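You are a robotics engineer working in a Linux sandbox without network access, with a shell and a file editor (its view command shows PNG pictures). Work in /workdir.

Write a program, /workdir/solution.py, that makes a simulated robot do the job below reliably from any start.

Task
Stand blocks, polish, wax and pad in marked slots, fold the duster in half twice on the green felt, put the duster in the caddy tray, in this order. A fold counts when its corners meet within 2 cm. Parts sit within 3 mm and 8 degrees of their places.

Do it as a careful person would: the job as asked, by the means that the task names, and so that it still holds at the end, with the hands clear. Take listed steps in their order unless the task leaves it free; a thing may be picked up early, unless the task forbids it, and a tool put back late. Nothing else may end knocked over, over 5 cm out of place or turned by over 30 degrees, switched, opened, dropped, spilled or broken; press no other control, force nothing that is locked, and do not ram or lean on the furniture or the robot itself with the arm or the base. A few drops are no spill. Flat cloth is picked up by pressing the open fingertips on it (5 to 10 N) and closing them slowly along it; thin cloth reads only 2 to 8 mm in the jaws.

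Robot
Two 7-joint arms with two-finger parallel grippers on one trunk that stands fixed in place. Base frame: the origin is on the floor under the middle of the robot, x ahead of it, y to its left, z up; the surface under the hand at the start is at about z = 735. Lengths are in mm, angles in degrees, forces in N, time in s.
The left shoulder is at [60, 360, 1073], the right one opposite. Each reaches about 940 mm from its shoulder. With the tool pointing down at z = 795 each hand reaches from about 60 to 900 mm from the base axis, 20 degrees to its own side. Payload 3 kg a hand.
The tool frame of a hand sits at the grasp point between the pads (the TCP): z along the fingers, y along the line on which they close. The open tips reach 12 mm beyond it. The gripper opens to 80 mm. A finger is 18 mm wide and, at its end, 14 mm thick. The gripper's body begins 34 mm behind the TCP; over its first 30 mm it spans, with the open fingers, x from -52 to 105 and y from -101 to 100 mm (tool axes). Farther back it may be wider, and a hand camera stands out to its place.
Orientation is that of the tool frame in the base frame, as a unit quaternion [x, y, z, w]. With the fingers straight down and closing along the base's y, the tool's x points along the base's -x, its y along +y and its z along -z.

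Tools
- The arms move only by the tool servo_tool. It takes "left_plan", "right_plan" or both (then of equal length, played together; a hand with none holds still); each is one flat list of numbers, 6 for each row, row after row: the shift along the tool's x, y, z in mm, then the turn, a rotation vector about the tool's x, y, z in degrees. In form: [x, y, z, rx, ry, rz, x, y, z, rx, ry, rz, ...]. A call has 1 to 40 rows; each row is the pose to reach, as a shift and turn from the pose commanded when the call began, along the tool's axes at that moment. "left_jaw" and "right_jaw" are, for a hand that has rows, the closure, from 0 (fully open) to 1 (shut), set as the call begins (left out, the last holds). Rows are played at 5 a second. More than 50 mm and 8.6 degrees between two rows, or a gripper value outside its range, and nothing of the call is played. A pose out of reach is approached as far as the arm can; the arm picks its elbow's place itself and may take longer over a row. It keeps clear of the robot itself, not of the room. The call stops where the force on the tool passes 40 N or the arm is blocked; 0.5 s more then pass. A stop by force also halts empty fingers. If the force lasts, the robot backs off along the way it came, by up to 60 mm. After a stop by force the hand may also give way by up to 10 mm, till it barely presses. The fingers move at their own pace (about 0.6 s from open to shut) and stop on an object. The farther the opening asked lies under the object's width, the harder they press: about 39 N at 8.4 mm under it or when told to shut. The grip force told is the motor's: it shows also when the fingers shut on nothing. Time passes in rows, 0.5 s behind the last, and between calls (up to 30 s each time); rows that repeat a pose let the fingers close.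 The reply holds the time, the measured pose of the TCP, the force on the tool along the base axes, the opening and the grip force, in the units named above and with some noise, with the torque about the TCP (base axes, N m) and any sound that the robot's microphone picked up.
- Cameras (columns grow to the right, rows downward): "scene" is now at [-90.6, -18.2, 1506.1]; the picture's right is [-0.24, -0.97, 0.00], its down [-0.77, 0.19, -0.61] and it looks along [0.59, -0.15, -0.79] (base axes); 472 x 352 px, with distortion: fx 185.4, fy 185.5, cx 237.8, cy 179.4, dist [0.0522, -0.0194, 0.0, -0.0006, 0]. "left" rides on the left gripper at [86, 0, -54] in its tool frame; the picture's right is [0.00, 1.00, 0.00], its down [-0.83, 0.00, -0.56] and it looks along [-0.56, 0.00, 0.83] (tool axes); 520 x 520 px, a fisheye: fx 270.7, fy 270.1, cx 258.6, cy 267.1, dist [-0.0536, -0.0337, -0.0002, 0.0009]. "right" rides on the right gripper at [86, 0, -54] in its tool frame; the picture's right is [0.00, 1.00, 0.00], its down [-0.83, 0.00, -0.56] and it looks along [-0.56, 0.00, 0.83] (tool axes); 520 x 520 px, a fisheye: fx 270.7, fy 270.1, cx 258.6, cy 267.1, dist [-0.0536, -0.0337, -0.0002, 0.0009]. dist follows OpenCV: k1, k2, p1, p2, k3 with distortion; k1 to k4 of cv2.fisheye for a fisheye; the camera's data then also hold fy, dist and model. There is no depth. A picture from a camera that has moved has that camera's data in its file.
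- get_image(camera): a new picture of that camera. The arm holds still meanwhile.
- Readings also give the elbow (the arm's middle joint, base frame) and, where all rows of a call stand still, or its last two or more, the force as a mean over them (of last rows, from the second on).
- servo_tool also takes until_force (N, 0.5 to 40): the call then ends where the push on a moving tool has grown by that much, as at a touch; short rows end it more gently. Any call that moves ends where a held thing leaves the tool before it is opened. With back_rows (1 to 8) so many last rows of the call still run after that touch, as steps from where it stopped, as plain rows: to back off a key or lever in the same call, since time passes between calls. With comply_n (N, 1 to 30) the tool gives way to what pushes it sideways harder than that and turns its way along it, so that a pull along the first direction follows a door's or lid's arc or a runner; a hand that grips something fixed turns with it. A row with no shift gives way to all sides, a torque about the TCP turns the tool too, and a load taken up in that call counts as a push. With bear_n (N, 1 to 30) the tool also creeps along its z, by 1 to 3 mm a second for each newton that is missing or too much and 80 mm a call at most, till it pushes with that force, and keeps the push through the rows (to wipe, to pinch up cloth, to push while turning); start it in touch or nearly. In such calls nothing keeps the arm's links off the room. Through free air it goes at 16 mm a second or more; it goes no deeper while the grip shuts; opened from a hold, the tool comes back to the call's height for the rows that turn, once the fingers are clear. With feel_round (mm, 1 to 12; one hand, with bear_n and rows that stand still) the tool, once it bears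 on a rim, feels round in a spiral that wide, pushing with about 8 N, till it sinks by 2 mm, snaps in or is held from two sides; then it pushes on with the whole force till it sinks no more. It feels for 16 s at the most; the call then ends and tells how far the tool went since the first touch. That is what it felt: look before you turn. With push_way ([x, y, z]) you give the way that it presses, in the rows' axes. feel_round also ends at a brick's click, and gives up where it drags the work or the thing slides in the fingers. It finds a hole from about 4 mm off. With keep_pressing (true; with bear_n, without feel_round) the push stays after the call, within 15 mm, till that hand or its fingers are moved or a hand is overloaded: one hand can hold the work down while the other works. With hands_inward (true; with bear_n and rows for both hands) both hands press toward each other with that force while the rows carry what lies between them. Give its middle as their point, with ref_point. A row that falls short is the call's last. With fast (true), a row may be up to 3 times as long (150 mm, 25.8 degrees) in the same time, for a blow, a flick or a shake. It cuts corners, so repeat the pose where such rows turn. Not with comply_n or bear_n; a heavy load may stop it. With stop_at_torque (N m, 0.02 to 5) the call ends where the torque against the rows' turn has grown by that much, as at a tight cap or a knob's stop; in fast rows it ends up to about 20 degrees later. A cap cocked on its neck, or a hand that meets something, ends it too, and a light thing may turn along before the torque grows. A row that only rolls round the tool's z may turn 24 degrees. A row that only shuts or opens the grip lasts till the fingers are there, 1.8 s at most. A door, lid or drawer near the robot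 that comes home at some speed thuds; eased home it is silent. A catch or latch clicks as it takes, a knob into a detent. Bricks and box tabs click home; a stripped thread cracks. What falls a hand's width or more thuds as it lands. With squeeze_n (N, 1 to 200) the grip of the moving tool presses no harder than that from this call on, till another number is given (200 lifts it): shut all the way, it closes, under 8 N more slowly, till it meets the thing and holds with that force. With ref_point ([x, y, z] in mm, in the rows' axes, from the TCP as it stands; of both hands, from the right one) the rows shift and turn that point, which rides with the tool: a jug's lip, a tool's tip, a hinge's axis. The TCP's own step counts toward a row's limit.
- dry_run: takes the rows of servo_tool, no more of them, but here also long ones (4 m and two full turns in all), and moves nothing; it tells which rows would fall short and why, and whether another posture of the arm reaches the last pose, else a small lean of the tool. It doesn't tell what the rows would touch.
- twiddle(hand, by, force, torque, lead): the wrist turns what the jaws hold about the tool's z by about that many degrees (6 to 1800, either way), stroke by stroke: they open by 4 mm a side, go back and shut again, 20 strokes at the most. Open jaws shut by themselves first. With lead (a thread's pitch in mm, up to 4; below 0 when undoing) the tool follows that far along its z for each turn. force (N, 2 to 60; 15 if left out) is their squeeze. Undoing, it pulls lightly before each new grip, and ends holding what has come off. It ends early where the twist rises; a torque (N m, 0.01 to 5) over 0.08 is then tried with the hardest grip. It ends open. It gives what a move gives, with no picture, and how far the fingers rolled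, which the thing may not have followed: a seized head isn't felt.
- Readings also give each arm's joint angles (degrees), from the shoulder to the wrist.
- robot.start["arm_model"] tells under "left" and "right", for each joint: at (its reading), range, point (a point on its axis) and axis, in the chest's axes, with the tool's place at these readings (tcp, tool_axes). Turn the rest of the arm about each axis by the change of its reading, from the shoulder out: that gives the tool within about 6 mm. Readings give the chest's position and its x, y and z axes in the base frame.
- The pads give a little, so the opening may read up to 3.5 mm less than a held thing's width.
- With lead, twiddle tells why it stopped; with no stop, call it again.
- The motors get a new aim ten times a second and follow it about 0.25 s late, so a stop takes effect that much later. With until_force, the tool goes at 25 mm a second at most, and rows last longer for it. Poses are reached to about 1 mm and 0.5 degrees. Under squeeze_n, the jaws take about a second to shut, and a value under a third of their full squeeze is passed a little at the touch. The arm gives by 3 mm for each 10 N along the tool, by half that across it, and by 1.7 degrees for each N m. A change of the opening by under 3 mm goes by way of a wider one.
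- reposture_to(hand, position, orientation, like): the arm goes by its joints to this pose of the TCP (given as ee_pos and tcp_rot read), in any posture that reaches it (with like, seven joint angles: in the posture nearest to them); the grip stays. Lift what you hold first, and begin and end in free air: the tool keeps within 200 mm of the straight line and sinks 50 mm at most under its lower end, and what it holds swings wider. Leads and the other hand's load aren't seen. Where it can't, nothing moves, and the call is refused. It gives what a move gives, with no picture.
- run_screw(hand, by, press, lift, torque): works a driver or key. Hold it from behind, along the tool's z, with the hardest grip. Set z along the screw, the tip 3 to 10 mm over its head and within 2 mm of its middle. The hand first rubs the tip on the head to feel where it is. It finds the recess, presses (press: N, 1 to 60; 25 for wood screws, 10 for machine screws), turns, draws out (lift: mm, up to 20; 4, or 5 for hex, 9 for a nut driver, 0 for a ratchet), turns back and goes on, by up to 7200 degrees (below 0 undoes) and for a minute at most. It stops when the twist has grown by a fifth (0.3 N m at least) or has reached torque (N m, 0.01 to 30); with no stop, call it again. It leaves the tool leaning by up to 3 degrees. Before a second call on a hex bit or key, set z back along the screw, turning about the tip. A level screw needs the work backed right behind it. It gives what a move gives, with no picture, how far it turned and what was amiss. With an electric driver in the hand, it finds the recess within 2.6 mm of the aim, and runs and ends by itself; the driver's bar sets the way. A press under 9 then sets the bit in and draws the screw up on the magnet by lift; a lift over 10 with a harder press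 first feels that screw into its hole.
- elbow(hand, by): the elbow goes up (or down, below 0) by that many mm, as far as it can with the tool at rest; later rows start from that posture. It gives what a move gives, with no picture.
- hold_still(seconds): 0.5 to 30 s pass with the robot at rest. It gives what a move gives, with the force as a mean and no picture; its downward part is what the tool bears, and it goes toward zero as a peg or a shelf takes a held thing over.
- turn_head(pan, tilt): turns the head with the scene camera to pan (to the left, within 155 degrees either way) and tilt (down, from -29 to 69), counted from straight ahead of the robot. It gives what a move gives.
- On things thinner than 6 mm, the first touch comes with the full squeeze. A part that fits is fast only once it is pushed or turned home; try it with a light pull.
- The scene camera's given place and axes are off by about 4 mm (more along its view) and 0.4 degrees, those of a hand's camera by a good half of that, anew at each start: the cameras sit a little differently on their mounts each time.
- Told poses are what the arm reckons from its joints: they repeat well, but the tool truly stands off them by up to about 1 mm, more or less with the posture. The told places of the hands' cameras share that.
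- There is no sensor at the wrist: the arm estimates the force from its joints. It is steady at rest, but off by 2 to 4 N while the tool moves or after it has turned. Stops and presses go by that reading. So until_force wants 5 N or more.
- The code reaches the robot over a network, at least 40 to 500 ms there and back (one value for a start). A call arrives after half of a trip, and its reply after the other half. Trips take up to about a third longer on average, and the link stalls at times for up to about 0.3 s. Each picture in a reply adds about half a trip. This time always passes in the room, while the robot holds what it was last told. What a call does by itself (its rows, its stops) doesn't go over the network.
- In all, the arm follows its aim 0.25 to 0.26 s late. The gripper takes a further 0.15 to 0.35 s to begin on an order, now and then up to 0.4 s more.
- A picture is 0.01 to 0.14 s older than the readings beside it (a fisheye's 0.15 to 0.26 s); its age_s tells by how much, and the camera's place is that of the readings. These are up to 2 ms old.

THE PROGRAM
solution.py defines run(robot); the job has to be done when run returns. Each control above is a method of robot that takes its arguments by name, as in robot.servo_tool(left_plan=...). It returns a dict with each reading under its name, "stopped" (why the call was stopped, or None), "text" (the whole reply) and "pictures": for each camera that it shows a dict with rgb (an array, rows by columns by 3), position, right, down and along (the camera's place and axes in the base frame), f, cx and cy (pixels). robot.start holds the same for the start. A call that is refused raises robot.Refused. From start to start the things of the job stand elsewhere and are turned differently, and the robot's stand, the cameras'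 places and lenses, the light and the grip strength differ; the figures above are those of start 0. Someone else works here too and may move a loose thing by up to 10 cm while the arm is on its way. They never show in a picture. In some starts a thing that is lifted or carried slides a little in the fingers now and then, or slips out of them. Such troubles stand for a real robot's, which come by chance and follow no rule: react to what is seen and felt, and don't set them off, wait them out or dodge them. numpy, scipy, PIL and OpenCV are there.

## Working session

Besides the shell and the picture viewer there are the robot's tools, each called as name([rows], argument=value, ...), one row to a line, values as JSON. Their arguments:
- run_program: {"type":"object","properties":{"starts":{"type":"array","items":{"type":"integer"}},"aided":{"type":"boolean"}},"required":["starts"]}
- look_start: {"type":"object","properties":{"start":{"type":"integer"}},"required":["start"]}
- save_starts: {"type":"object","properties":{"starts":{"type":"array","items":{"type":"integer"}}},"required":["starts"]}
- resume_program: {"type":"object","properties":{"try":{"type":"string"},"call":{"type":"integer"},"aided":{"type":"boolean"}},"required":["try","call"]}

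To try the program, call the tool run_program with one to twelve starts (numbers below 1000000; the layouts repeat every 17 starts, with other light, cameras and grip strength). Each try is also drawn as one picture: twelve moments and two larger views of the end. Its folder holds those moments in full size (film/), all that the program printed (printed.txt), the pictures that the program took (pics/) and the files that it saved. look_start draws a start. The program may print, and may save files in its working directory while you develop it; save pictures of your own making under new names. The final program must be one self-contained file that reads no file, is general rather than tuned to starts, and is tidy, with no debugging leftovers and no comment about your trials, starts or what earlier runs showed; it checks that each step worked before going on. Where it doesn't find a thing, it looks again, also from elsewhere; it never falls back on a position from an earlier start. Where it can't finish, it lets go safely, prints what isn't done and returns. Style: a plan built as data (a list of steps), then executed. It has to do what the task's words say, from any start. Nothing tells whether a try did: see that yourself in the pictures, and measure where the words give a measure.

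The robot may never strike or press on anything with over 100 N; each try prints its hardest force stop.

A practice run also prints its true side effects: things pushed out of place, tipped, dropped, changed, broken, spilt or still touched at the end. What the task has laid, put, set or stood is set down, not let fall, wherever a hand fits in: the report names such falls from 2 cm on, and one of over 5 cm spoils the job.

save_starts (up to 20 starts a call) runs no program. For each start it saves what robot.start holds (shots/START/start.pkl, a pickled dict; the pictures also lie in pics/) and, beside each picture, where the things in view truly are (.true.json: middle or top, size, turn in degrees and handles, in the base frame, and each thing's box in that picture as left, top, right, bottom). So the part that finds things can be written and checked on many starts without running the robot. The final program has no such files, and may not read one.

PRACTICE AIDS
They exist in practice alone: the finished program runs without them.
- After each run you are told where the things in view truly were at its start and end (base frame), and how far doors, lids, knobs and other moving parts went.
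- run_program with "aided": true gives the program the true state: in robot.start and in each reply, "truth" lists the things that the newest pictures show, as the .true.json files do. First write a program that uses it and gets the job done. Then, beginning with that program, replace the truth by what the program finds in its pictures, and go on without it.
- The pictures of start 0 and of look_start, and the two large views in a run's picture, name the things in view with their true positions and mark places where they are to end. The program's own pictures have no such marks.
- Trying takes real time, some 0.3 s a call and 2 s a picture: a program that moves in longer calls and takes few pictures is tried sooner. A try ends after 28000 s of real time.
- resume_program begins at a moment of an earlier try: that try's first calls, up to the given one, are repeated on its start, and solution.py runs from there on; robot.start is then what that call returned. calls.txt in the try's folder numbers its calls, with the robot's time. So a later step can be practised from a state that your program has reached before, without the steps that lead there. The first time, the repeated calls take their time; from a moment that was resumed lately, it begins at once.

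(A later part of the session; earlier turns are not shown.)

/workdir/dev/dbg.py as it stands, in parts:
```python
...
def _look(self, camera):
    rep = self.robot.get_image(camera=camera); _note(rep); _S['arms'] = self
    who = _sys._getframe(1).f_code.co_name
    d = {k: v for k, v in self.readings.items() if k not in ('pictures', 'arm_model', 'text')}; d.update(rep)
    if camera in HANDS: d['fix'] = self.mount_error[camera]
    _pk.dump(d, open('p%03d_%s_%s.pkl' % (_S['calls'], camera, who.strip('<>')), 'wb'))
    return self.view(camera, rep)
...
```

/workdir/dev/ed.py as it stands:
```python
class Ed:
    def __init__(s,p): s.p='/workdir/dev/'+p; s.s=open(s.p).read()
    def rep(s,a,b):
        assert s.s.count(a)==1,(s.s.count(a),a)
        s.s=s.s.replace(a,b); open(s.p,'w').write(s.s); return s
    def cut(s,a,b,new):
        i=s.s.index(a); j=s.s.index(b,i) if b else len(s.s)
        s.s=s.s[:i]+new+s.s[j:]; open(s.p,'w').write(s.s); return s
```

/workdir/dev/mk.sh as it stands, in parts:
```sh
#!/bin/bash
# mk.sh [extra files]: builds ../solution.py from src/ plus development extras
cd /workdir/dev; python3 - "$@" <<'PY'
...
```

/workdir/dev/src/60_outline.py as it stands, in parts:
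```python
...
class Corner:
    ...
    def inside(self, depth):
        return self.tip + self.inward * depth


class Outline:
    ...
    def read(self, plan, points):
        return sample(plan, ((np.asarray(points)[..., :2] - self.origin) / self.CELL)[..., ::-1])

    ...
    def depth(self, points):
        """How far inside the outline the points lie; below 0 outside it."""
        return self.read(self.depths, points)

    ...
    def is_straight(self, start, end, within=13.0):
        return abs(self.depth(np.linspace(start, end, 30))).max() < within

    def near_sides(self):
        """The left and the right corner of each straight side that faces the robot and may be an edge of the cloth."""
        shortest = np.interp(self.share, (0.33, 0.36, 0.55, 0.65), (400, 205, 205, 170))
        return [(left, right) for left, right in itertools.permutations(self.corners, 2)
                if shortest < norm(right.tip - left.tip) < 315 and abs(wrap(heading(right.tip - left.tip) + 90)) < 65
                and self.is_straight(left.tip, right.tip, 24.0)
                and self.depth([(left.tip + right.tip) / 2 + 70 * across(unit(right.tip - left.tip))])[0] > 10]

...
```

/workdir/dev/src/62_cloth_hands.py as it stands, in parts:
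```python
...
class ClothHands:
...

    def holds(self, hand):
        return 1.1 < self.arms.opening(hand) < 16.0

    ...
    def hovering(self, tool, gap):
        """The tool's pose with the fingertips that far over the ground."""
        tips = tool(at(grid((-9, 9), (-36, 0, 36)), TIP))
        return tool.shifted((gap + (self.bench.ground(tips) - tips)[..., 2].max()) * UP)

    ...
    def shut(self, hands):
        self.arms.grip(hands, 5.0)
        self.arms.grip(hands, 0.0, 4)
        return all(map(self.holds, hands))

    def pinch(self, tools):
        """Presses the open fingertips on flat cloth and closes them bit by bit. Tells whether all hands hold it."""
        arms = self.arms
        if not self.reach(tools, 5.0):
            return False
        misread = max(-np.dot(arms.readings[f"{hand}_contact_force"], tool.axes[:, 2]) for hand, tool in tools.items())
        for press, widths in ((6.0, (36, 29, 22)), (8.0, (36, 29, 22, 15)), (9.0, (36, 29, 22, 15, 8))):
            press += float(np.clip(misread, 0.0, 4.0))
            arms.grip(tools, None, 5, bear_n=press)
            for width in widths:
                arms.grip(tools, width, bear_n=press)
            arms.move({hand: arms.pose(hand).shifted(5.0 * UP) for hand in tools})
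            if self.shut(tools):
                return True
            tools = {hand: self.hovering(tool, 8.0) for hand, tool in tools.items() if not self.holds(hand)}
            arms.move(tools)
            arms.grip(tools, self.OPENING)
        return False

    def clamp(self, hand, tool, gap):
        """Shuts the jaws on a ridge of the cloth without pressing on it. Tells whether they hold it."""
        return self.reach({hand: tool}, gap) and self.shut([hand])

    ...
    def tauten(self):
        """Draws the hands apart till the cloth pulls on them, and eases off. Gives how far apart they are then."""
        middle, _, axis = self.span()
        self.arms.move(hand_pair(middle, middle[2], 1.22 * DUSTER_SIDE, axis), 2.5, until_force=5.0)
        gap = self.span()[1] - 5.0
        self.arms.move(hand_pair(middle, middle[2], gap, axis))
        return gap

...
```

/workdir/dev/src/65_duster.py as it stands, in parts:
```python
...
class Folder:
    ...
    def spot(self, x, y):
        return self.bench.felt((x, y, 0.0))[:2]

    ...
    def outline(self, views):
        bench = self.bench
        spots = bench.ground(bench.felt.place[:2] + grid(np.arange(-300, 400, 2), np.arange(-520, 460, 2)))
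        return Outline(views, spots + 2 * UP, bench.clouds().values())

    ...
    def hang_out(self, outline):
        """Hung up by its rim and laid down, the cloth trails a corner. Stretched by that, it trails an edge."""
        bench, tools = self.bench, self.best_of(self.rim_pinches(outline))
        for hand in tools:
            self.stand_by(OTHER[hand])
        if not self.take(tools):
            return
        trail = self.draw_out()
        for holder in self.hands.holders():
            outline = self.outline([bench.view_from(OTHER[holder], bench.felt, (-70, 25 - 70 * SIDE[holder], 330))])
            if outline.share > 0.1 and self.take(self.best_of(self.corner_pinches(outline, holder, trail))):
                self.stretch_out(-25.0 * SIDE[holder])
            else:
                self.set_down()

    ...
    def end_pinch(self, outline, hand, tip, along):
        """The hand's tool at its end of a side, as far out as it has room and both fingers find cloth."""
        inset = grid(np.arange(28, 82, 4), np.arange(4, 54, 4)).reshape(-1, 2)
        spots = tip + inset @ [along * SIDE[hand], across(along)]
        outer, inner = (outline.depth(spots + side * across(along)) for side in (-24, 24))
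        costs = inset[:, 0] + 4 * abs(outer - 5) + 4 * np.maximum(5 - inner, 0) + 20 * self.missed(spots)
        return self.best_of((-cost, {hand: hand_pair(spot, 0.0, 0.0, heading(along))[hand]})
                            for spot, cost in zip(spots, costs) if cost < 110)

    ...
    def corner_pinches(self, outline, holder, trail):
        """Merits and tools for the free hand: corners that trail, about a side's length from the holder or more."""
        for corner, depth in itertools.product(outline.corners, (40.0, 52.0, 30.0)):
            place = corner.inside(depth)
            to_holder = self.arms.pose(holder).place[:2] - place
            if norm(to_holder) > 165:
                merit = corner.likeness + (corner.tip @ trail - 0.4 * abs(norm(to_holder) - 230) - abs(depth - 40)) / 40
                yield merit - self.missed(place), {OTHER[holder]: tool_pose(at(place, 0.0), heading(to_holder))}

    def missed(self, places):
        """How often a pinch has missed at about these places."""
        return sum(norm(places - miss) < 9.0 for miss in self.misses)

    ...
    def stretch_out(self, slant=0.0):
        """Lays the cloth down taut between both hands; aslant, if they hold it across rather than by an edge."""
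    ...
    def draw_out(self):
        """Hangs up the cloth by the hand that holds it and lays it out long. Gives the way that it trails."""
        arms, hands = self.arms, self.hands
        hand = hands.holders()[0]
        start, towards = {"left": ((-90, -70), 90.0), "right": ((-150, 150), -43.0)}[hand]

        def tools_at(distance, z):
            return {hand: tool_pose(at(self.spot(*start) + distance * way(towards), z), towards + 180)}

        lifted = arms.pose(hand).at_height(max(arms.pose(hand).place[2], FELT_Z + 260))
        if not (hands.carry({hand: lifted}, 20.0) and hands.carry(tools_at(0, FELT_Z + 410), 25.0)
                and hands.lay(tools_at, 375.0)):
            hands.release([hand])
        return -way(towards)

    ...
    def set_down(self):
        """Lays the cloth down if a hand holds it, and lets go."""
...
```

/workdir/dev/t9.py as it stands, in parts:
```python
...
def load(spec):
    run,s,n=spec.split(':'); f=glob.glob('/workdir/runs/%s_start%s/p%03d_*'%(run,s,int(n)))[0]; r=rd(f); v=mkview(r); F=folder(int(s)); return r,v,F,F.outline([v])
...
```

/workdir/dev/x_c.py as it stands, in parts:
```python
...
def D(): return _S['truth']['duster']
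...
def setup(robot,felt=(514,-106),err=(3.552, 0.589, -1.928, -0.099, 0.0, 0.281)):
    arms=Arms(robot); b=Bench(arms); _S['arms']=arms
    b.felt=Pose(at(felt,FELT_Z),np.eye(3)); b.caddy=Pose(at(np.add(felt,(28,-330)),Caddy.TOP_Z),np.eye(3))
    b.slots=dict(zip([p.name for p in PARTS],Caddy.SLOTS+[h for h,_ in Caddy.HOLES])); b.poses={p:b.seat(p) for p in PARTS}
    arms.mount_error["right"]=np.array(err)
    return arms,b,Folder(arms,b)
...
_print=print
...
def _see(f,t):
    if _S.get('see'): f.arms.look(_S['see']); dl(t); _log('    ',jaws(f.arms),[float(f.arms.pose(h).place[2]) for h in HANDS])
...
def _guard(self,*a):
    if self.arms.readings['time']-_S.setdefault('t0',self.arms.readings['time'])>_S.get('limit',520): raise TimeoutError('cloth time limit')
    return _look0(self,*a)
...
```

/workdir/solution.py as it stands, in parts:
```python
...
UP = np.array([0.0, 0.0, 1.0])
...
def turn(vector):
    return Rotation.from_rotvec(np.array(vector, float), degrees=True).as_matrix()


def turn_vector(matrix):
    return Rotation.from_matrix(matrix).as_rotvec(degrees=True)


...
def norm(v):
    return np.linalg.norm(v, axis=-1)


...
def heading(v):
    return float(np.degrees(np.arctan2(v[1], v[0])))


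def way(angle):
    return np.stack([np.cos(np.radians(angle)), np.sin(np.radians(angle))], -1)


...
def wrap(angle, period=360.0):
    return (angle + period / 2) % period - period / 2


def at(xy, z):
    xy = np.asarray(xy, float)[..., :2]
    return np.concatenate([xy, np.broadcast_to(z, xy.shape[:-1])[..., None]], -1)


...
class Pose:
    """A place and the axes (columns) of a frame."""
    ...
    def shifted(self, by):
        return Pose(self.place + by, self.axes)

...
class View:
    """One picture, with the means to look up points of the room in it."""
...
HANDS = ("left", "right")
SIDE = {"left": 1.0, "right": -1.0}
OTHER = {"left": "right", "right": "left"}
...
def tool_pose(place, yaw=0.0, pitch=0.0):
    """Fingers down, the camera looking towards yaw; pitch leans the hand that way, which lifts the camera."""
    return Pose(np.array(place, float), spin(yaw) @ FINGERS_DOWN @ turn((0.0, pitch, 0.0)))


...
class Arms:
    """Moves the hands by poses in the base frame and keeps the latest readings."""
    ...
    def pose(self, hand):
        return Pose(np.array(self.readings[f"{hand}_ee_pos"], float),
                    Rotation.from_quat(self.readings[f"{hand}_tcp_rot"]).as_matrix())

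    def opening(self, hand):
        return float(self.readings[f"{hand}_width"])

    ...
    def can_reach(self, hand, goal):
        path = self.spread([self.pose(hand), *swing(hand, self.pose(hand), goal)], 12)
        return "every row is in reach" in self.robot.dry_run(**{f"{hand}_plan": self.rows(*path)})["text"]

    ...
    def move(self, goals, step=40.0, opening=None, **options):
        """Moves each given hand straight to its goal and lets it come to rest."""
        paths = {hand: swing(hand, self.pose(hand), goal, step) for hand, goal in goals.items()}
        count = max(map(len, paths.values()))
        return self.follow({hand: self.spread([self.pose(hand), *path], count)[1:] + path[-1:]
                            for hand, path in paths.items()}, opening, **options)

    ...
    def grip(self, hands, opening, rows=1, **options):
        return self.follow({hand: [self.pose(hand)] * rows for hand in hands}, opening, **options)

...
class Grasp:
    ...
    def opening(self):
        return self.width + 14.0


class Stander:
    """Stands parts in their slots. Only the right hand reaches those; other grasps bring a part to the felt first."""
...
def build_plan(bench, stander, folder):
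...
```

```bash
cd /workdir/dev
python3 - <<'E'
from ed import Ed
e=Ed('src/62_cloth_hands.py')
e.cut("        for press, widths in","    def clamp",'''        trying = tools
        for press, widths in ((6.0, (36, 29, 22)), (8.0, (36, 29, 22, 15)), (9.0, (36, 29, 22, 15, 8))):
            if trying is not tools:
                arms.move(trying)
                arms.grip(trying, self.OPENING)
            press += float(np.clip(misread, 0.0, 4.0))
            arms.grip(trying, None, 5, bear_n=press)
            for width in widths:
                arms.grip(trying, width, bear_n=press)
            arms.move({hand: arms.pose(hand).shifted(5.0 * UP) for hand in trying})
            self.shut(trying)
            trying = {hand: self.hovering(tools[hand], 8.0) for hand in trying if not self.holds(hand, 5.0)}
            if not trying:
                break
        return all(map(self.holds, tools))

''')
e.rep('''    def holds(self, hand):
        return 1.1 < self.arms.opening(hand) < 16.0''','''    def holds(self, hand, thickest=16.0):
        return 1.1 < self.arms.opening(hand) < thickest''')
e=Ed('src/60_outline.py')
e.rep("abs(wrap(heading(right.tip - left.tip) + 90)) < 65","-125 < heading(right.tip - left.tip) < -25")
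e.rep("self.is_straight(left.tip, right.tip, 24.0)","self.is_straight(left.tip, right.tip, 28.0)")
e=Ed('src/65_duster.py')
e.rep("for side in (-24, 24))","for side in (-27, 27))")
e.rep("self.stretch_out(-25.0 * SIDE[holder])","self.stretch_out(slant=-25.0)")
e.cut("        for corner, depth in itertools.product(outline.corners","    def missed",'''        for corner, depth in itertools.product(outline.corners, (40.0, 50.0, 60.0, 70.0)):
            place = corner.inside(depth)
            to_holder = self.arms.pose(holder).place[:2] - place
            tool = tool_pose(at(place, 0.0), heading(to_holder))
            overhang = -min(*outline.depth(tool([(0, -30, 0), (0, 30, 0)])), 0.0)
            cost = 0.4 * abs(norm(to_holder) - 230) + 0.5 * depth + 2.5 * overhang - corner.tip @ trail
            if norm(to_holder) > 165:
                yield corner.likeness - cost / 40 - self.missed(place), {OTHER[holder]: tool}

''')
e.rep('''        start, towards = {"left": ((-90, -70), 90.0), "right": ((-150, 150), -43.0)}[hand]
''','''        start, towards = (((470.0, self.spot(0, -65)[1]), 90.0) if hand == "left" else (self.spot(-150, 150), -43.0))
''')
e.rep("at(self.spot(*start) + distance * way(towards), z)","at(start + distance * way(towards), z)")
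e=Ed('x_c.py')
e.rep("_S.get('limit',520)","_S.get('limit',560)")
e.s+='''
def _watch(name):
    f=getattr(Folder,name)
    def g(self,*a,**k):
        _S['see']='right'
        try: return f(self,*a,**k)
        finally: _S['see']=None
    setattr(Folder,name,g)
_watch('fold_twice'); _watch('put_away')
def _after(name):
    f=getattr(ClothHands,name)
    def g(self,*a,**k):
        r=f(self,*a,**k)
        if _S.get('see'):
            _S['see']='right' if self.arms.pose('right').place[2]<950 else 'left'; _see(self,'after '+name)
        return r
    setattr(ClothHands,name,g)
for _n in ('reach','shut','lay'): _after(_n)
'''
e.rep("def D()","def D()")
E
cat > mock.py <<'E'
"""smoke test: replays stored pictures against a kinematic stand-in for the robot, to catch crashes in the cloth stage"""
import sys,glob,os,pickle,numpy as np,re
os.makedirs('/tmp/mock',exist_ok=True); os.chdir('/tmp/mock')
exec(compile(open('/workdir/solution.py').read(),'solution.py','exec'))
d='/workdir/runs/058_start45/'
def P(n): return pickle.load(open(glob.glob(d+'p%03d_*'%n)[0],'rb'))
class R:
    class Refused(Exception): pass
    def __init__(s,seq): s.seq=list(seq); s.start=P(174); s.r=dict(s.start); s.r.pop('pictures'); s.r.update(stopped=None,text=''); s.last=174; s.rng=np.random.default_rng(int(sys.argv[1]))
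    def get_image(s,camera):
        if sys._getframe(2).f_code.co_name!='_see': s.last=s.seq.pop(0) if s.seq else s.rng.choice([174,190,211,234,255,282])
        r=P(s.last); return dict(pictures={camera:next(iter(r['pictures'].values()))},truth=r['truth'],rr=r)
    def servo_tool(s,**o):
        for h in HANDS:
            if h+'_plan' in o:
                rows=np.reshape(o[h+'_plan'],(-1,6)); assert len(rows)<=40
                ps=[Pose(np.zeros(3),np.eye(3))]+[Pose(r[:3],turn(r[3:])) for r in rows]
                for a,b in zip(ps,ps[1:]): assert norm(b.place-a.place)<=50 and norm(turn_vector(a.axes.T@b.axes))<=8.6,(o.keys(),rows)
                p=Pose(np.array(s.r[h+'_ee_pos']),Rotation.from_quat(s.r[h+'_tcp_rot']).as_matrix())@ps[len(ps)//3 if 'until_force' in o else -1]
                s.r[h+'_ee_pos']=p.place; s.r[h+'_tcp_rot']=Rotation.from_matrix(p.axes).as_quat()
                if h+'_jaw' in o: s.r[h+'_width']=80*(1-o[h+'_jaw']) or s.rng.choice([0,2.,7.],p=[.15,.75,.1])
        s.r['time']+=.1; return dict(s.r)
    def reposture_to(s,hand,position,orientation,like): s.r.update({hand+'_ee_pos':position,hand+'_tcp_rot':orientation}); return dict(s.r)
    def dry_run(s,**o): return dict(text='every row is in reach')
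r=R([174,174,190,211,234,234,255,255,282]); r.r['right_joint angles'][2]=90
def _v(self,camera,rep):
    q=rep['rr']; c=next(iter(q['pictures'])); return View(q['pictures'][c],Pose(np.array(q[c+'_ee_pos']),Rotation.from_quat(q[c+'_tcp_rot']).as_matrix()),80.,q['fix'])
Arms.view=_v
arms,b,f=setup(r,(464,-56)); b.track_caddy=lambda *a:True
for st in build_plan(b,Stander(arms,b),f)[5:]:
    try: st.action(); _print('ok',st.name)
    except StepFailed as e: _print('failed',st.name,e); f.set_down()
E
./mk.sh dbg.py x_c.py; for i in 1 2 3; do python3 mock.py $i 2>&1 | tail -6; done
```

```text
2135 lines
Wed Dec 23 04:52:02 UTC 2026
ok spread the duster on the felt
ok fold the duster in half
failed fold the duster in half again the hands did not keep hold of the duster
failed put the duster in the tray the duster does not lie folded in the tray
ok spread the duster on the felt
ok fold the duster in half
failed fold the duster in half again the corners of the second fold do not meet
failed put the duster in the tray the duster does not lie folded in the tray
ok spread the duster on the felt
ok fold the duster in half
failed fold the duster in half again the hands did not keep hold of the duster
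failed put the duster in the tray the duster does not lie folded in the tray
```

run_program(starts=[35,36,37,38,39,41,42,44,46,47,49,50], aided=true)

```text
start 35: the program ran to its end; ended at 983 s after 456 calls; force stops 0; side effects: none; picture: runs/060_start35/film.png
truly, at the start (base frame, mm): purple sanding block middle [453.0, 259.0, 765.0], turned 79.0 degrees; red sanding block middle [464.0, 142.0, 765.0], turned 8.0 degrees; orange sanding block middle [413.0, -77.0, 767.0], turned -95.0 degrees; green sanding block middle [396.0, 45.0, 767.0], turned -146.0 degrees; blue sanding block middle [422.0, -21.0, 767.0], turned 113.0 degrees; polish bottle middle [375.0, 228.0, 782.0], turned 15.0 degrees; wax tin middle [539.0, 147.0, 762.0], turned 169.0 degrees; buffing pad middle [395.0, 139.0, 773.0], turned -69.0 degrees; duster middle [753.0, 128.0, 753.0], its own corners [[717.0, 229.0, 738.0], [801.0, 218.0, 747.0], [753.0, 29.0, 736.0], [654.0, 111.0, 736.0]], 25% lying open; green felt top [514.0, -106.0, 737.0], turned 90.0 degrees; caddy tray top [626.0, -436.0, 741.0], turned -90.0 degrees; finishing caddy middle [542.0, -436.0, 752.0], turned -90.0 degrees
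truly, at the end (base frame, mm): purple sanding block middle [392.0, -341.0, 773.0], turned 90.0 degrees; red sanding block middle [391.0, -389.0, 773.0], turned -90.0 degrees; orange sanding block middle [392.0, -436.0, 773.0], turned -90.0 degrees; green sanding block middle [392.0, -482.0, 773.0], turned -90.0 degrees; blue sanding block middle [392.0, -530.0, 773.0], turned 90.0 degrees; polish bottle middle [471.0, -358.0, 790.0], turned 13.0 degrees; wax tin middle [471.0, -436.0, 770.0], turned 170.0 degrees; buffing pad middle [471.0, -513.0, 781.0], turned -69.0 degrees; duster middle [613.0, -72.0, 743.0], its own corners [[572.0, -247.0, 761.0], [520.0, -20.0, 742.0], [744.0, 68.0, 736.0], [516.0, -47.0, 738.0]], 37% lying open; green felt top [514.0, -106.0, 737.0], turned 90.0 degrees; caddy tray top [626.0, -435.0, 741.0], turned -90.0 degrees; finishing caddy middle [542.0, -436.0, 752.0], turned -90.0 degrees
CRASH TimeoutError('cloth time limit') (2107, '_guard')

start 36: the program ran to its end; ended at 995 s after 414 calls; force stops 0; side effects: none; picture: runs/060_start36/film.png
truly, at the start (base frame, mm): purple sanding block middle [501.0, -39.0, 767.0], turned -116.0 degrees; red sanding block middle [495.0, 107.0, 765.0], turned 143.0 degrees; orange sanding block middle [694.0, -54.0, 767.0], turned -133.0 degrees; green sanding block middle [432.0, 131.0, 765.0], turned -3.0 degrees; blue sanding block middle [377.0, 137.0, 765.0], turned -162.0 degrees; polish bottle middle [534.0, 186.0, 782.0], turned -176.0 degrees; wax tin middle [466.0, 273.0, 762.0], turned -158.0 degrees; buffing pad middle [555.0, 27.0, 775.0], turned -104.0 degrees; duster middle [803.0, 161.0, 752.0], its own corners [[732.0, 242.0, 736.0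], [822.0, 263.0, 744.0], [817.0, 66.0, 736.0], [710.0, 168.0, 741.0]], 28% lying open; green felt top [564.0, -106.0, 737.0], turned 90.0 degrees; caddy tray top [676.0, -436.0, 741.0], turned -90.0 degrees; finishing caddy middle [592.0, -436.0, 752.0], turned -90.0 degrees
truly, at the end (base frame, mm): purple sanding block middle [443.0, -342.0, 773.0], turned -90.0 degrees; red sanding block middle [442.0, -388.0, 773.0], turned 90.0 degrees; orange sanding block middle [443.0, -436.0, 773.0], turned -90.0 degrees; green sanding block middle [442.0, -483.0, 773.0], turned -90.0 degrees; blue sanding block middle [442.0, -530.0, 773.0], turned -90.0 degrees; polish bottle middle [521.0, -358.0, 790.0], turned -177.0 degrees; wax tin middle [521.0, -436.0, 770.0], turned -158.0 degrees; buffing pad middle [522.0, -514.0, 781.0], turned -104.0 degrees; duster middle [627.0, -101.0, 741.0], its own corners [[695.0, 25.0, 747.0], [678.0, -204.0, 745.0], [497.0, -237.0, 738.0], [498.0, 40.0, 738.0]], 78% lying open; green felt top [564.0, -106.0, 737.0], turned 90.0 degrees; caddy tray top [676.0, -436.0, 741.0], turned -90.0 degrees; finishing caddy middle [592.0, -436.0, 752.0], turned -90.0 degrees
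CRASH TimeoutError('cloth time limit') (2107, '_guard')

start 37: the program ran to its end; ended at 924 s after 420 calls; force stops 6, the hardest at 40 N; side effects: none; picture: runs/060_start37/film.png
truly, at the start (base frame, mm): purple sanding block middle [643.0, -58.0, 767.0], turned 175.0 degrees; red sanding block middle [353.0, 168.0, 765.0], turned 54.0 degrees; orange sanding block middle [430.0, 109.0, 765.0], turned 38.0 degrees; green sanding block middle [441.0, 188.0, 765.0], turned -105.0 degrees; blue sanding block middle [364.0, 78.0, 765.0], turned 165.0 degrees; polish bottle middle [544.0, 196.0, 782.0], turned 39.0 degrees; wax tin middle [499.0, 101.0, 762.0], turned 86.0 degrees; buffing pad middle [536.0, -92.0, 775.0], turned 122.0 degrees; duster middle [754.0, 56.0, 752.0], its own corners [[688.0, 139.0, 739.0], [772.0, 150.0, 736.0], [756.0, -31.0, 736.0], [670.0, 10.0, 738.0]], 26% lying open; green felt top [514.0, -156.0, 737.0], turned 90.0 degrees; caddy tray top [626.0, -486.0, 741.0], turned -90.0 degrees; finishing caddy middle [542.0, -486.0, 752.0], turned -90.0 degrees
truly, at the end (base frame, mm): purple sanding block middle [393.0, -392.0, 773.0], turned 90.0 degrees; red sanding block middle [392.0, -439.0, 773.0], turned 90.0 degrees; orange sanding block middle [392.0, -485.0, 773.0], turned 90.0 degrees; green sanding block middle [392.0, -532.0, 773.0], turned -90.0 degrees; blue sanding block middle [392.0, -580.0, 773.0], turned 91.0 degrees; polish bottle middle [471.0, -408.0, 790.0], turned 40.0 degrees; wax tin middle [471.0, -486.0, 770.0], turned 87.0 degrees; buffing pad middle [471.0, -564.0, 781.0], turned 123.0 degrees; duster middle [584.0, -144.0, 742.0], its own corners [[508.0,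 -308.0, 746.0], [647.0, -229.0, 754.0], [652.0, -9.0, 749.0], [424.0, -34.0, 751.0]], 72% lying open; green felt top [514.0, -156.0, 737.0], turned 90.0 degrees; caddy tray top [626.0, -486.0, 741.0], turned -90.0 degrees; finishing caddy middle [542.0, -486.0, 752.0], turned -90.0 degrees
CRASH TimeoutError('cloth time limit') (2107, '_guard')

start 38: the program ran to its end; ended at 984 s after 404 calls; force stops 0; side effects: none; picture: runs/060_start38/film.png
truly, at the start (base frame, mm): purple sanding block middle [336.0, 137.0, 765.0], turned 4.0 degrees; red sanding block middle [459.0, 110.0, 765.0], turned 147.0 degrees; orange sanding block middle [533.0, 113.0, 765.0], turned 74.0 degrees; green sanding block middle [307.0, 223.0, 765.0], turned -150.0 degrees; blue sanding block middle [397.0, 117.0, 765.0], turned 22.0 degrees; polish bottle middle [421.0, 239.0, 782.0], turned 91.0 degrees; wax tin middle [535.0, 170.0, 762.0], turned -102.0 degrees; buffing pad middle [352.0, 28.0, 775.0], turned 10.0 degrees; duster middle [670.0, 108.0, 751.0], its own corners [[597.0, 179.0, 740.0], [685.0, 197.0, 736.0], [668.0, 49.0, 736.0], [594.0, 54.0, 738.0]], 24% lying open; green felt top [464.0, -106.0, 737.0], turned 90.0 degrees; caddy tray top [576.0, -436.0, 741.0], turned -90.0 degrees; finishing caddy middle [492.0, -436.0, 752.0], turned -90.0 degrees
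truly, at the end (base frame, mm): purple sanding block middle [342.0, -341.0, 773.0], turned -90.0 degrees; red sanding block middle [343.0, -390.0, 773.0], turned 90.0 degrees; orange sanding block middle [341.0, -436.0, 773.0], turned 90.0 degrees; green sanding block middle [342.0, -483.0, 773.0], turned 90.0 degrees; blue sanding block middle [343.0, -530.0, 773.0], turned -90.0 degrees; polish bottle middle [421.0, -358.0, 790.0], turned 91.0 degrees; wax tin middle [422.0, -436.0, 770.0], turned -102.0 degrees; buffing pad middle [422.0, -514.0, 781.0], turned 11.0 degrees; duster middle [561.0, -93.0, 743.0], its own corners [[672.0, 39.0, 742.0], [455.0, -35.0, 750.0], [518.0, -270.0, 761.0], [441.0, -79.0, 757.0]], 43% lying open; green felt top [464.0, -106.0, 737.0], turned 90.0 degrees; caddy tray top [576.0, -436.0, 741.0], turned -90.0 degrees; finishing caddy middle [492.0, -436.0, 752.0], turned -90.0 degrees
truly, parts that move: door lever turns from 0 (shut) to 40 (open) degrees: -0 at the start, -0 to -0 on the way, -0 at the end
CRASH TimeoutError('cloth time limit') (2107, '_guard')

start 39: the program ran to its end; ended at 930 s after 421 calls; force stops 3, the hardest at 40 N; side effects: none; picture: runs/060_start39/film.png
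truly, at the start (base frame, mm): purple sanding block middle [350.0, 288.0, 765.0], turned 142.0 degrees; red sanding block middle [363.0, 6.0, 767.0], turned -131.0 degrees; orange sanding block middle [386.0, 96.0, 767.0], turned -68.0 degrees; green sanding block middle [445.0, 261.0, 765.0], turned -101.0 degrees; blue sanding block middle [362.0, 212.0, 765.0], turned -18.0 degrees; polish bottle middle [569.0, 281.0, 782.0], turned -148.0 degrees; wax tin middle [550.0, 202.0, 762.0], turned 34.0 degrees; buffing pad middle [416.0, 202.0, 773.0], turned -87.0 degrees; duster middle [731.0, 172.0, 750.0], its own corners [[668.0, 202.0, 736.0], [706.0, 272.0, 741.0], [779.0, 92.0, 736.0], [670.0, 134.0, 736.0]], 26% lying open; green felt top [514.0, -56.0, 737.0], turned 90.0 degrees; caddy tray top [626.0, -386.0, 741.0], turned -90.0 degrees; finishing caddy middle [542.0, -386.0, 752.0], turned -90.0 degrees
truly, at the end (base frame, mm): purple sanding block middle [391.0, -292.0, 773.0], turned 90.0 degrees; red sanding block middle [392.0, -339.0, 773.0], turned -90.0 degrees; orange sanding block middle [392.0, -385.0, 773.0], turned -90.0 degrees; green sanding block middle [392.0, -433.0, 773.0], turned -90.0 degrees; blue sanding block middle [393.0, -480.0, 773.0], turned -90.0 degrees; polish bottle middle [471.0, -308.0, 790.0], turned -147.0 degrees; wax tin middle [472.0, -386.0, 770.0], turned 34.0 degrees; buffing pad middle [471.0, -463.0, 781.0], turned -87.0 degrees; duster middle [546.0, 2.0, 741.0], its own corners [[603.0, -132.0, 738.0], [417.0, 22.0, 744.0], [404.0, 13.0, 745.0], [602.0, -130.0, 739.0]], 46% lying open; green felt top [514.0, -56.0, 737.0], turned 90.0 degrees; caddy tray top [626.0, -386.0, 741.0], turned -90.0 degrees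; finishing caddy middle [542.0, -386.0, 752.0], turned -90.0 degrees
Failed to fold the duster in half again: the hands did not keep hold of the duster.
Failed to fold the duster in half again: the hands did not keep hold of the duster.
CRASH TimeoutError('cloth time limit') (2107, '_guard')

start 41: the program ran to its end; ended at 929 s after 456 calls; force stops 0; side effects: none; picture: runs/060_start41/film.png
truly, at the start (base frame, mm): purple sanding block middle [439.0, 9.0, 767.0], turned 112.0 degrees; red sanding block middle [386.0, 312.0, 765.0], turned -84.0 degrees; orange sanding block middle [430.0, 191.0, 765.0], turned 70.0 degrees; green sanding block middle [613.0, 90.0, 767.0], turned 9.0 degrees; blue sanding block middle [402.0, 254.0, 765.0], turned 56.0 degrees; polish bottle middle [506.0, 222.0, 782.0], turned -86.0 degrees; wax tin middle [485.0, 295.0, 762.0], turned -162.0 degrees; buffing pad middle [403.0, 74.0, 775.0], turned 58.0 degrees; duster middle [738.0, 214.0, 750.0], its own corners [[668.0, 256.0, 736.0], [725.0, 311.0, 736.0], [766.0, 134.0, 736.0], [676.0, 130.0, 736.0]], 25% lying open; green felt top [514.0, -56.0, 737.0], turned 90.0 degrees; caddy tray top [626.0, -386.0, 741.0], turned -90.0 degrees; finishing caddy middle [542.0, -386.0, 752.0], turned -90.0 degrees; door lever middle [922.0, 512.0, 1021.0], turned to -0.0 degrees (shut 0.0, open 40.0)
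truly, at the end (base frame, mm): purple sanding block middle [392.0, -292.0, 773.0], turned 90.0 degrees; red sanding block middle [391.0, -338.0, 773.0], turned -90.0 degrees; orange sanding block middle [392.0, -385.0, 773.0], turned 90.0 degrees; green sanding block middle [392.0, -433.0, 773.0], turned -90.0 degrees; blue sanding block middle [392.0, -480.0, 773.0], turned 90.0 degrees; polish bottle middle [471.0, -308.0, 790.0], turned -84.0 degrees; wax tin middle [471.0, -386.0, 770.0], turned -165.0 degrees; buffing pad middle [472.0, -464.0, 781.0], turned 58.0 degrees; duster middle [574.0, -61.0, 743.0], its own corners [[449.0, -170.0, 738.0], [429.0, 66.0, 740.0], [672.0, 64.0, 757.0], [686.0, -169.0, 738.0]], 69% lying open; green felt top [514.0, -56.0, 737.0], turned 90.0 degrees; caddy tray top [626.0, -386.0, 741.0], turned -90.0 degrees; finishing caddy middle [542.0, -386.0, 752.0], turned -90.0 degrees
truly, parts that move: door lever turns from 0 (shut) to 40 (open) degrees: -0 at the start, -0 to -0 on the way, -0 at the end
Failed to fold the duster in half again: the corners of the second fold do not meet.
CRASH TimeoutError('cloth time limit') (2107, '_guard')

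start 42: the program ran to its end; ended at 895 s after 411 calls; force stops 0; side effects: none; picture: runs/060_start42/film.png
truly, at the start (base frame, mm): purple sanding block middle [515.0, 131.0, 765.0], turned 112.0 degrees; red sanding block middle [372.0, 81.0, 765.0], turned 175.0 degrees; orange sanding block middle [437.0, 70.0, 765.0], turned -103.0 degrees; green sanding block middle [461.0, -34.0, 767.0], turned 120.0 degrees; blue sanding block middle [668.0, -34.0, 767.0], turned -112.0 degrees; polish bottle middle [662.0, 186.0, 782.0], turned -52.0 degrees; wax tin middle [626.0, 94.0, 762.0], turned 32.0 degrees; buffing pad middle [567.0, -63.0, 775.0], turned 69.0 degrees; duster middle [772.0, 54.0, 752.0], its own corners [[701.0, 139.0, 745.0], [786.0, 150.0, 736.0], [789.0, -40.0, 736.0], [682.0, 39.0, 736.0]], 26% lying open; green felt top [564.0, -156.0, 737.0], turned 90.0 degrees; caddy tray top [676.0, -486.0, 741.0], turned -90.0 degrees; finishing caddy middle [592.0, -486.0, 752.0], turned -90.0 degrees
truly, at the end (base frame, mm): purple sanding block middle [442.0, -391.0, 773.0], turned 90.0 degrees; red sanding block middle [442.0, -438.0, 773.0], turned 90.0 degrees; orange sanding block middle [442.0, -485.0, 773.0], turned -90.0 degrees; green sanding block middle [442.0, -532.0, 773.0], turned 90.0 degrees; blue sanding block middle [442.0, -580.0, 773.0], turned -90.0 degrees; polish bottle middle [521.0, -408.0, 790.0], turned -53.0 degrees; wax tin middle [521.0, -486.0, 770.0], turned 32.0 degrees; buffing pad middle [521.0, -564.0, 781.0], turned 69.0 degrees; duster middle [566.0, -132.0, 739.0], its own corners [[643.0, -268.0, 738.0], [405.0, -105.0, 738.0], [406.0, -98.0, 738.0], [643.0, -266.0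, 738.0]], 51% lying open; green felt top [564.0, -156.0, 737.0], turned 90.0 degrees; caddy tray top [676.0, -486.0, 741.0], turned -90.0 degrees; finishing caddy middle [592.0, -486.0, 752.0], turned -90.0 degrees
CRASH TimeoutError('cloth time limit') (2107, '_guard')

start 44: the program ran to its end; ended at 939 s after 411 calls; force stops 1, the hardest at 40 N; side effects: none; picture: runs/060_start44/film.png
truly, at the start (base frame, mm): purple sanding block middle [474.0, 217.0, 765.0], turned -129.0 degrees; red sanding block middle [305.0, 163.0, 765.0], turned 21.0 degrees; orange sanding block middle [409.0, 230.0, 765.0], turned -162.0 degrees; green sanding block middle [359.0, 227.0, 765.0], turned 18.0 degrees; blue sanding block middle [398.0, 36.0, 767.0], turned -60.0 degrees; polish bottle middle [376.0, 148.0, 782.0], turned 29.0 degrees; wax tin middle [452.0, 148.0, 762.0], turned 79.0 degrees; buffing pad middle [557.0, -80.0, 775.0], turned 86.0 degrees; duster middle [687.0, 144.0, 752.0], its own corners [[641.0, 221.0, 737.0], [730.0, 230.0, 743.0], [677.0, 56.0, 736.0], [599.0, 133.0, 736.0]], 25% lying open; green felt top [464.0, -106.0, 737.0], turned 90.0 degrees; caddy tray top [576.0, -436.0, 741.0], turned -90.0 degrees; finishing caddy middle [492.0, -436.0, 752.0], turned -90.0 degrees
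truly, at the end (base frame, mm): purple sanding block middle [342.0, -342.0, 773.0], turned -90.0 degrees; red sanding block middle [342.0, -390.0, 773.0], turned -90.0 degrees; orange sanding block middle [342.0, -435.0, 773.0], turned -90.0 degrees; green sanding block middle [342.0, -483.0, 773.0], turned -90.0 degrees; blue sanding block middle [342.0, -530.0, 773.0], turned -90.0 degrees; polish bottle middle [420.0, -358.0, 790.0], turned 29.0 degrees; wax tin middle [420.0, -436.0, 770.0], turned 79.0 degrees; buffing pad middle [421.0, -514.0, 781.0], turned 86.0 degrees; duster middle [549.0, -45.0, 743.0], its own corners [[429.0, -6.0, 744.0], [504.0, -229.0, 738.0], [435.0, 12.0, 738.0], [681.0, 81.0, 736.0]], 45% lying open; green felt top [464.0, -106.0, 737.0], turned 90.0 degrees; caddy tray top [576.0, -436.0, 741.0], turned -90.0 degrees; finishing caddy middle [492.0, -436.0, 752.0], turned -90.0 degrees
Failed to fold the duster in half again: the corners of the second fold do not meet.
CRASH TimeoutError('cloth time limit') (2107, '_guard')

start 46: the program ran to its end; ended at 973 s after 406 calls; force stops 3, the hardest at 40 N; side effects: none; picture: runs/060_start46/film.png
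truly, at the start (base frame, mm): purple sanding block middle [583.0, -57.0, 767.0], turned 124.0 degrees; red sanding block middle [527.0, 90.0, 765.0], turned 53.0 degrees; orange sanding block middle [281.0, 64.0, 765.0], turned -139.0 degrees; green sanding block middle [306.0, -72.0, 767.0], turned -172.0 degrees; blue sanding block middle [435.0, 172.0, 765.0], turned -121.0 degrees; polish bottle middle [527.0, -121.0, 784.0], turned -158.0 degrees; wax tin middle [399.0, 98.0, 762.0], turned -66.0 degrees; buffing pad middle [349.0, -4.0, 775.0], turned -73.0 degrees; duster middle [718.0, 95.0, 751.0], its own corners [[634.0, 149.0, 744.0], [710.0, 194.0, 738.0], [763.0, 4.0, 736.0], [652.0, 46.0, 737.0]], 28% lying open; green felt top [464.0, -156.0, 737.0], turned 90.0 degrees; caddy tray top [576.0, -486.0, 741.0], turned -90.0 degrees; finishing caddy middle [492.0, -486.0, 752.0], turned -90.0 degrees; door lever middle [872.0, 412.0, 1021.0], turned to -0.0 degrees (shut 0.0, open 40.0)
truly, at the end (base frame, mm): purple sanding block middle [343.0, -392.0, 773.0], turned 89.0 degrees; red sanding block middle [343.0, -439.0, 773.0], turned 90.0 degrees; orange sanding block middle [343.0, -485.0, 773.0], turned 90.0 degrees; green sanding block middle [342.0, -533.0, 773.0], turned 90.0 degrees; blue sanding block middle [343.0, -580.0, 773.0], turned -90.0 degrees; polish bottle middle [421.0, -409.0, 790.0], turned -157.0 degrees; wax tin middle [421.0, -487.0, 770.0], turned -65.0 degrees; buffing pad middle [422.0, -564.0, 781.0], turned -73.0 degrees; duster middle [513.0, -133.0, 739.0], its own corners [[424.0, -285.0, 738.0], [609.0, -268.0, 740.0], [602.0, 19.0, 745.0], [427.0, 7.0, 738.0]], 79% lying open; green felt top [464.0, -156.0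, 737.0], turned 90.0 degrees; caddy tray top [576.0, -486.0, 741.0], turned -90.0 degrees; finishing caddy middle [492.0, -486.0, 752.0], turned -90.0 degrees
truly, parts that move: door lever turns from 0 (shut) to 40 (open) degrees: -0 at the start, -0 to -0 on the way, -0 at the end
CRASH TimeoutError('cloth time limit') (2107, '_guard')

start 47: the program ran to its end; ended at 970 s after 478 calls; force stops 0; side effects: none; picture: runs/060_start47/film.png
truly, at the start (base frame, mm): purple sanding block middle [643.0, 34.0, 767.0], turned -102.0 degrees; red sanding block middle [432.0, 234.0, 765.0], turned 16.0 degrees; orange sanding block middle [505.0, -8.0, 767.0], turned 131.0 degrees; green sanding block middle [376.0, 179.0, 765.0], turned 156.0 degrees; blue sanding block middle [562.0, -18.0, 767.0], turned -174.0 degrees; polish bottle middle [537.0, 286.0, 782.0], turned -90.0 degrees; wax tin middle [603.0, 224.0, 762.0], turned -98.0 degrees; buffing pad middle [509.0, 216.0, 773.0], turned -117.0 degrees; duster middle [732.0, 153.0, 752.0], its own corners [[671.0, 233.0, 740.0], [758.0, 247.0, 742.0], [738.0, 58.0, 736.0], [642.0, 115.0, 738.0]], 26% lying open; green felt top [514.0, -56.0, 737.0], turned 90.0 degrees; caddy tray top [626.0, -386.0, 741.0], turned -90.0 degrees; finishing caddy middle [542.0, -386.0, 752.0], turned -90.0 degrees; door lever middle [922.0, 512.0, 1021.0], turned to -0.0 degrees (shut 0.0, open 40.0)
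truly, at the end (base frame, mm): purple sanding block middle [391.0, -292.0, 773.0], turned -90.0 degrees; red sanding block middle [392.0, -339.0, 773.0], turned -90.0 degrees; orange sanding block middle [392.0, -385.0, 773.0], turned 90.0 degrees; green sanding block middle [393.0, -432.0, 773.0], turned 90.0 degrees; blue sanding block middle [393.0, -480.0, 773.0], turned 91.0 degrees; polish bottle middle [471.0, -308.0, 790.0], turned -90.0 degrees; wax tin middle [471.0, -386.0, 770.0], turned -98.0 degrees; buffing pad middle [471.0, -464.0, 781.0], turned -118.0 degrees; duster middle [511.0, -32.0, 740.0], its own corners [[596.0, -174.0, 741.0], [590.0, -168.0, 740.0], [355.0, -2.0, 752.0], [366.0, 6.0, 749.0]], 50% lying open; green felt top [514.0, -56.0, 737.0], turned 90.0 degrees; caddy tray top [626.0, -386.0, 741.0], turned -90.0 degrees; finishing caddy middle [542.0, -386.0, 752.0], turned -90.0 degrees
truly, parts that move: door lever turns from 0 (shut) to 40 (open) degrees: -0 at the start, -0 to -0 on the way, -0 at the end
Failed to fold the duster in half again: the corners of the second fold do not meet.
CRASH TimeoutError('cloth time limit') (2107, '_guard')

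start 49: the program ran to its end; ended at 870 s after 407 calls; force stops 2, the hardest at 40 N; side effects: none; picture: runs/060_start49/film.png
truly, at the start (base frame, mm): purple sanding block middle [332.0, 257.0, 765.0], turned -117.0 degrees; red sanding block middle [375.0, -39.0, 767.0], turned -124.0 degrees; orange sanding block middle [533.0, -18.0, 767.0], turned -100.0 degrees; green sanding block middle [494.0, 190.0, 765.0], turned -89.0 degrees; blue sanding block middle [345.0, 77.0, 767.0], turned 34.0 degrees; polish bottle middle [406.0, 214.0, 782.0], turned -173.0 degrees; wax tin middle [484.0, 256.0, 762.0], turned 17.0 degrees; buffing pad middle [524.0, 139.0, 774.0], turned 85.0 degrees; duster middle [692.0, 169.0, 750.0], its own corners [[606.0, 228.0, 736.0], [686.0, 266.0, 745.0], [724.0, 94.0, 736.0], [624.0, 100.0, 738.0]], 26% lying open; green felt top [464.0, -56.0, 737.0], turned 90.0 degrees; caddy tray top [576.0, -386.0, 741.0], turned -90.0 degrees; finishing caddy middle [492.0, -386.0, 752.0], turned -90.0 degrees
truly, at the end (base frame, mm): purple sanding block middle [343.0, -291.0, 773.0], turned -90.0 degrees; red sanding block middle [343.0, -339.0, 773.0], turned -90.0 degrees; orange sanding block middle [342.0, -386.0, 773.0], turned -90.0 degrees; green sanding block middle [343.0, -432.0, 773.0], turned 90.0 degrees; blue sanding block middle [342.0, -479.0, 773.0], turned -90.0 degrees; polish bottle middle [421.0, -308.0, 790.0], turned -173.0 degrees; wax tin middle [421.0, -385.0, 770.0], turned 17.0 degrees; buffing pad middle [421.0, -464.0, 781.0], turned 83.0 degrees; duster middle [575.0, -22.0, 746.0], its own corners [[524.0, 109.0, 752.0], [500.0, -143.0, 762.0], [560.0, -119.0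, 737.0], [565.0, 93.0, 738.0]], 40% lying open; green felt top [464.0, -56.0, 737.0], turned 90.0 degrees; caddy tray top [576.0, -386.0, 741.0], turned -90.0 degrees; finishing caddy middle [492.0, -386.0, 752.0], turned -90.0 degrees
CRASH TimeoutError('cloth time limit') (2107, '_guard')

start 50: the program ran to its end; ended at 900 s after 463 calls; force stops 0; side effects: none; picture: runs/060_start50/film.png
truly, at the start (base frame, mm): purple sanding block middle [543.0, 188.0, 765.0], turned -133.0 degrees; red sanding block middle [478.0, 225.0, 765.0], turned 26.0 degrees; orange sanding block middle [540.0, 264.0, 765.0], turned 124.0 degrees; green sanding block middle [402.0, 210.0, 765.0], turned 124.0 degrees; blue sanding block middle [736.0, 34.0, 767.0], turned -165.0 degrees; polish bottle middle [397.0, 295.0, 782.0], turned 162.0 degrees; wax tin middle [606.0, 271.0, 762.0], turned -95.0 degrees; buffing pad middle [468.0, 30.0, 775.0], turned -79.0 degrees; duster middle [809.0, 203.0, 751.0], its own corners [[741.0, 285.0, 736.0], [826.0, 294.0, 739.0], [827.0, 120.0, 736.0], [710.0, 168.0, 737.0]], 27% lying open; green felt top [564.0, -56.0, 737.0], turned 90.0 degrees; caddy tray top [676.0, -386.0, 741.0], turned -90.0 degrees; finishing caddy middle [592.0, -386.0, 752.0], turned -90.0 degrees
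truly, at the end (base frame, mm): purple sanding block middle [441.0, -292.0, 773.0], turned -90.0 degrees; red sanding block middle [443.0, -339.0, 773.0], turned -90.0 degrees; orange sanding block middle [442.0, -385.0, 773.0], turned 90.0 degrees; green sanding block middle [442.0, -432.0, 773.0], turned 90.0 degrees; blue sanding block middle [443.0, -480.0, 773.0], turned 90.0 degrees; polish bottle middle [522.0, -307.0, 790.0], turned 162.0 degrees; wax tin middle [521.0, -386.0, 770.0], turned -95.0 degrees; buffing pad middle [521.0, -464.0, 781.0], turned -79.0 degrees; duster middle [643.0, -22.0, 742.0], its own corners [[528.0, -64.0, 738.0], [513.0, -136.0, 738.0], [584.0, 111.0, 738.0], [716.0, 121.0, 746.0]], 51% lying open; green felt top [564.0, -56.0, 737.0], turned 90.0 degrees; caddy tray top [676.0, -386.0, 741.0], turned -90.0 degrees; finishing caddy middle [592.0, -386.0, 752.0], turned -90.0 degrees
Failed to fold the duster in half again: the hands did not keep hold of the duster.
Failed to fold the duster in half again: the corners of the second fold do not meet.
CRASH TimeoutError('cloth time limit') (2107, '_guard')
```

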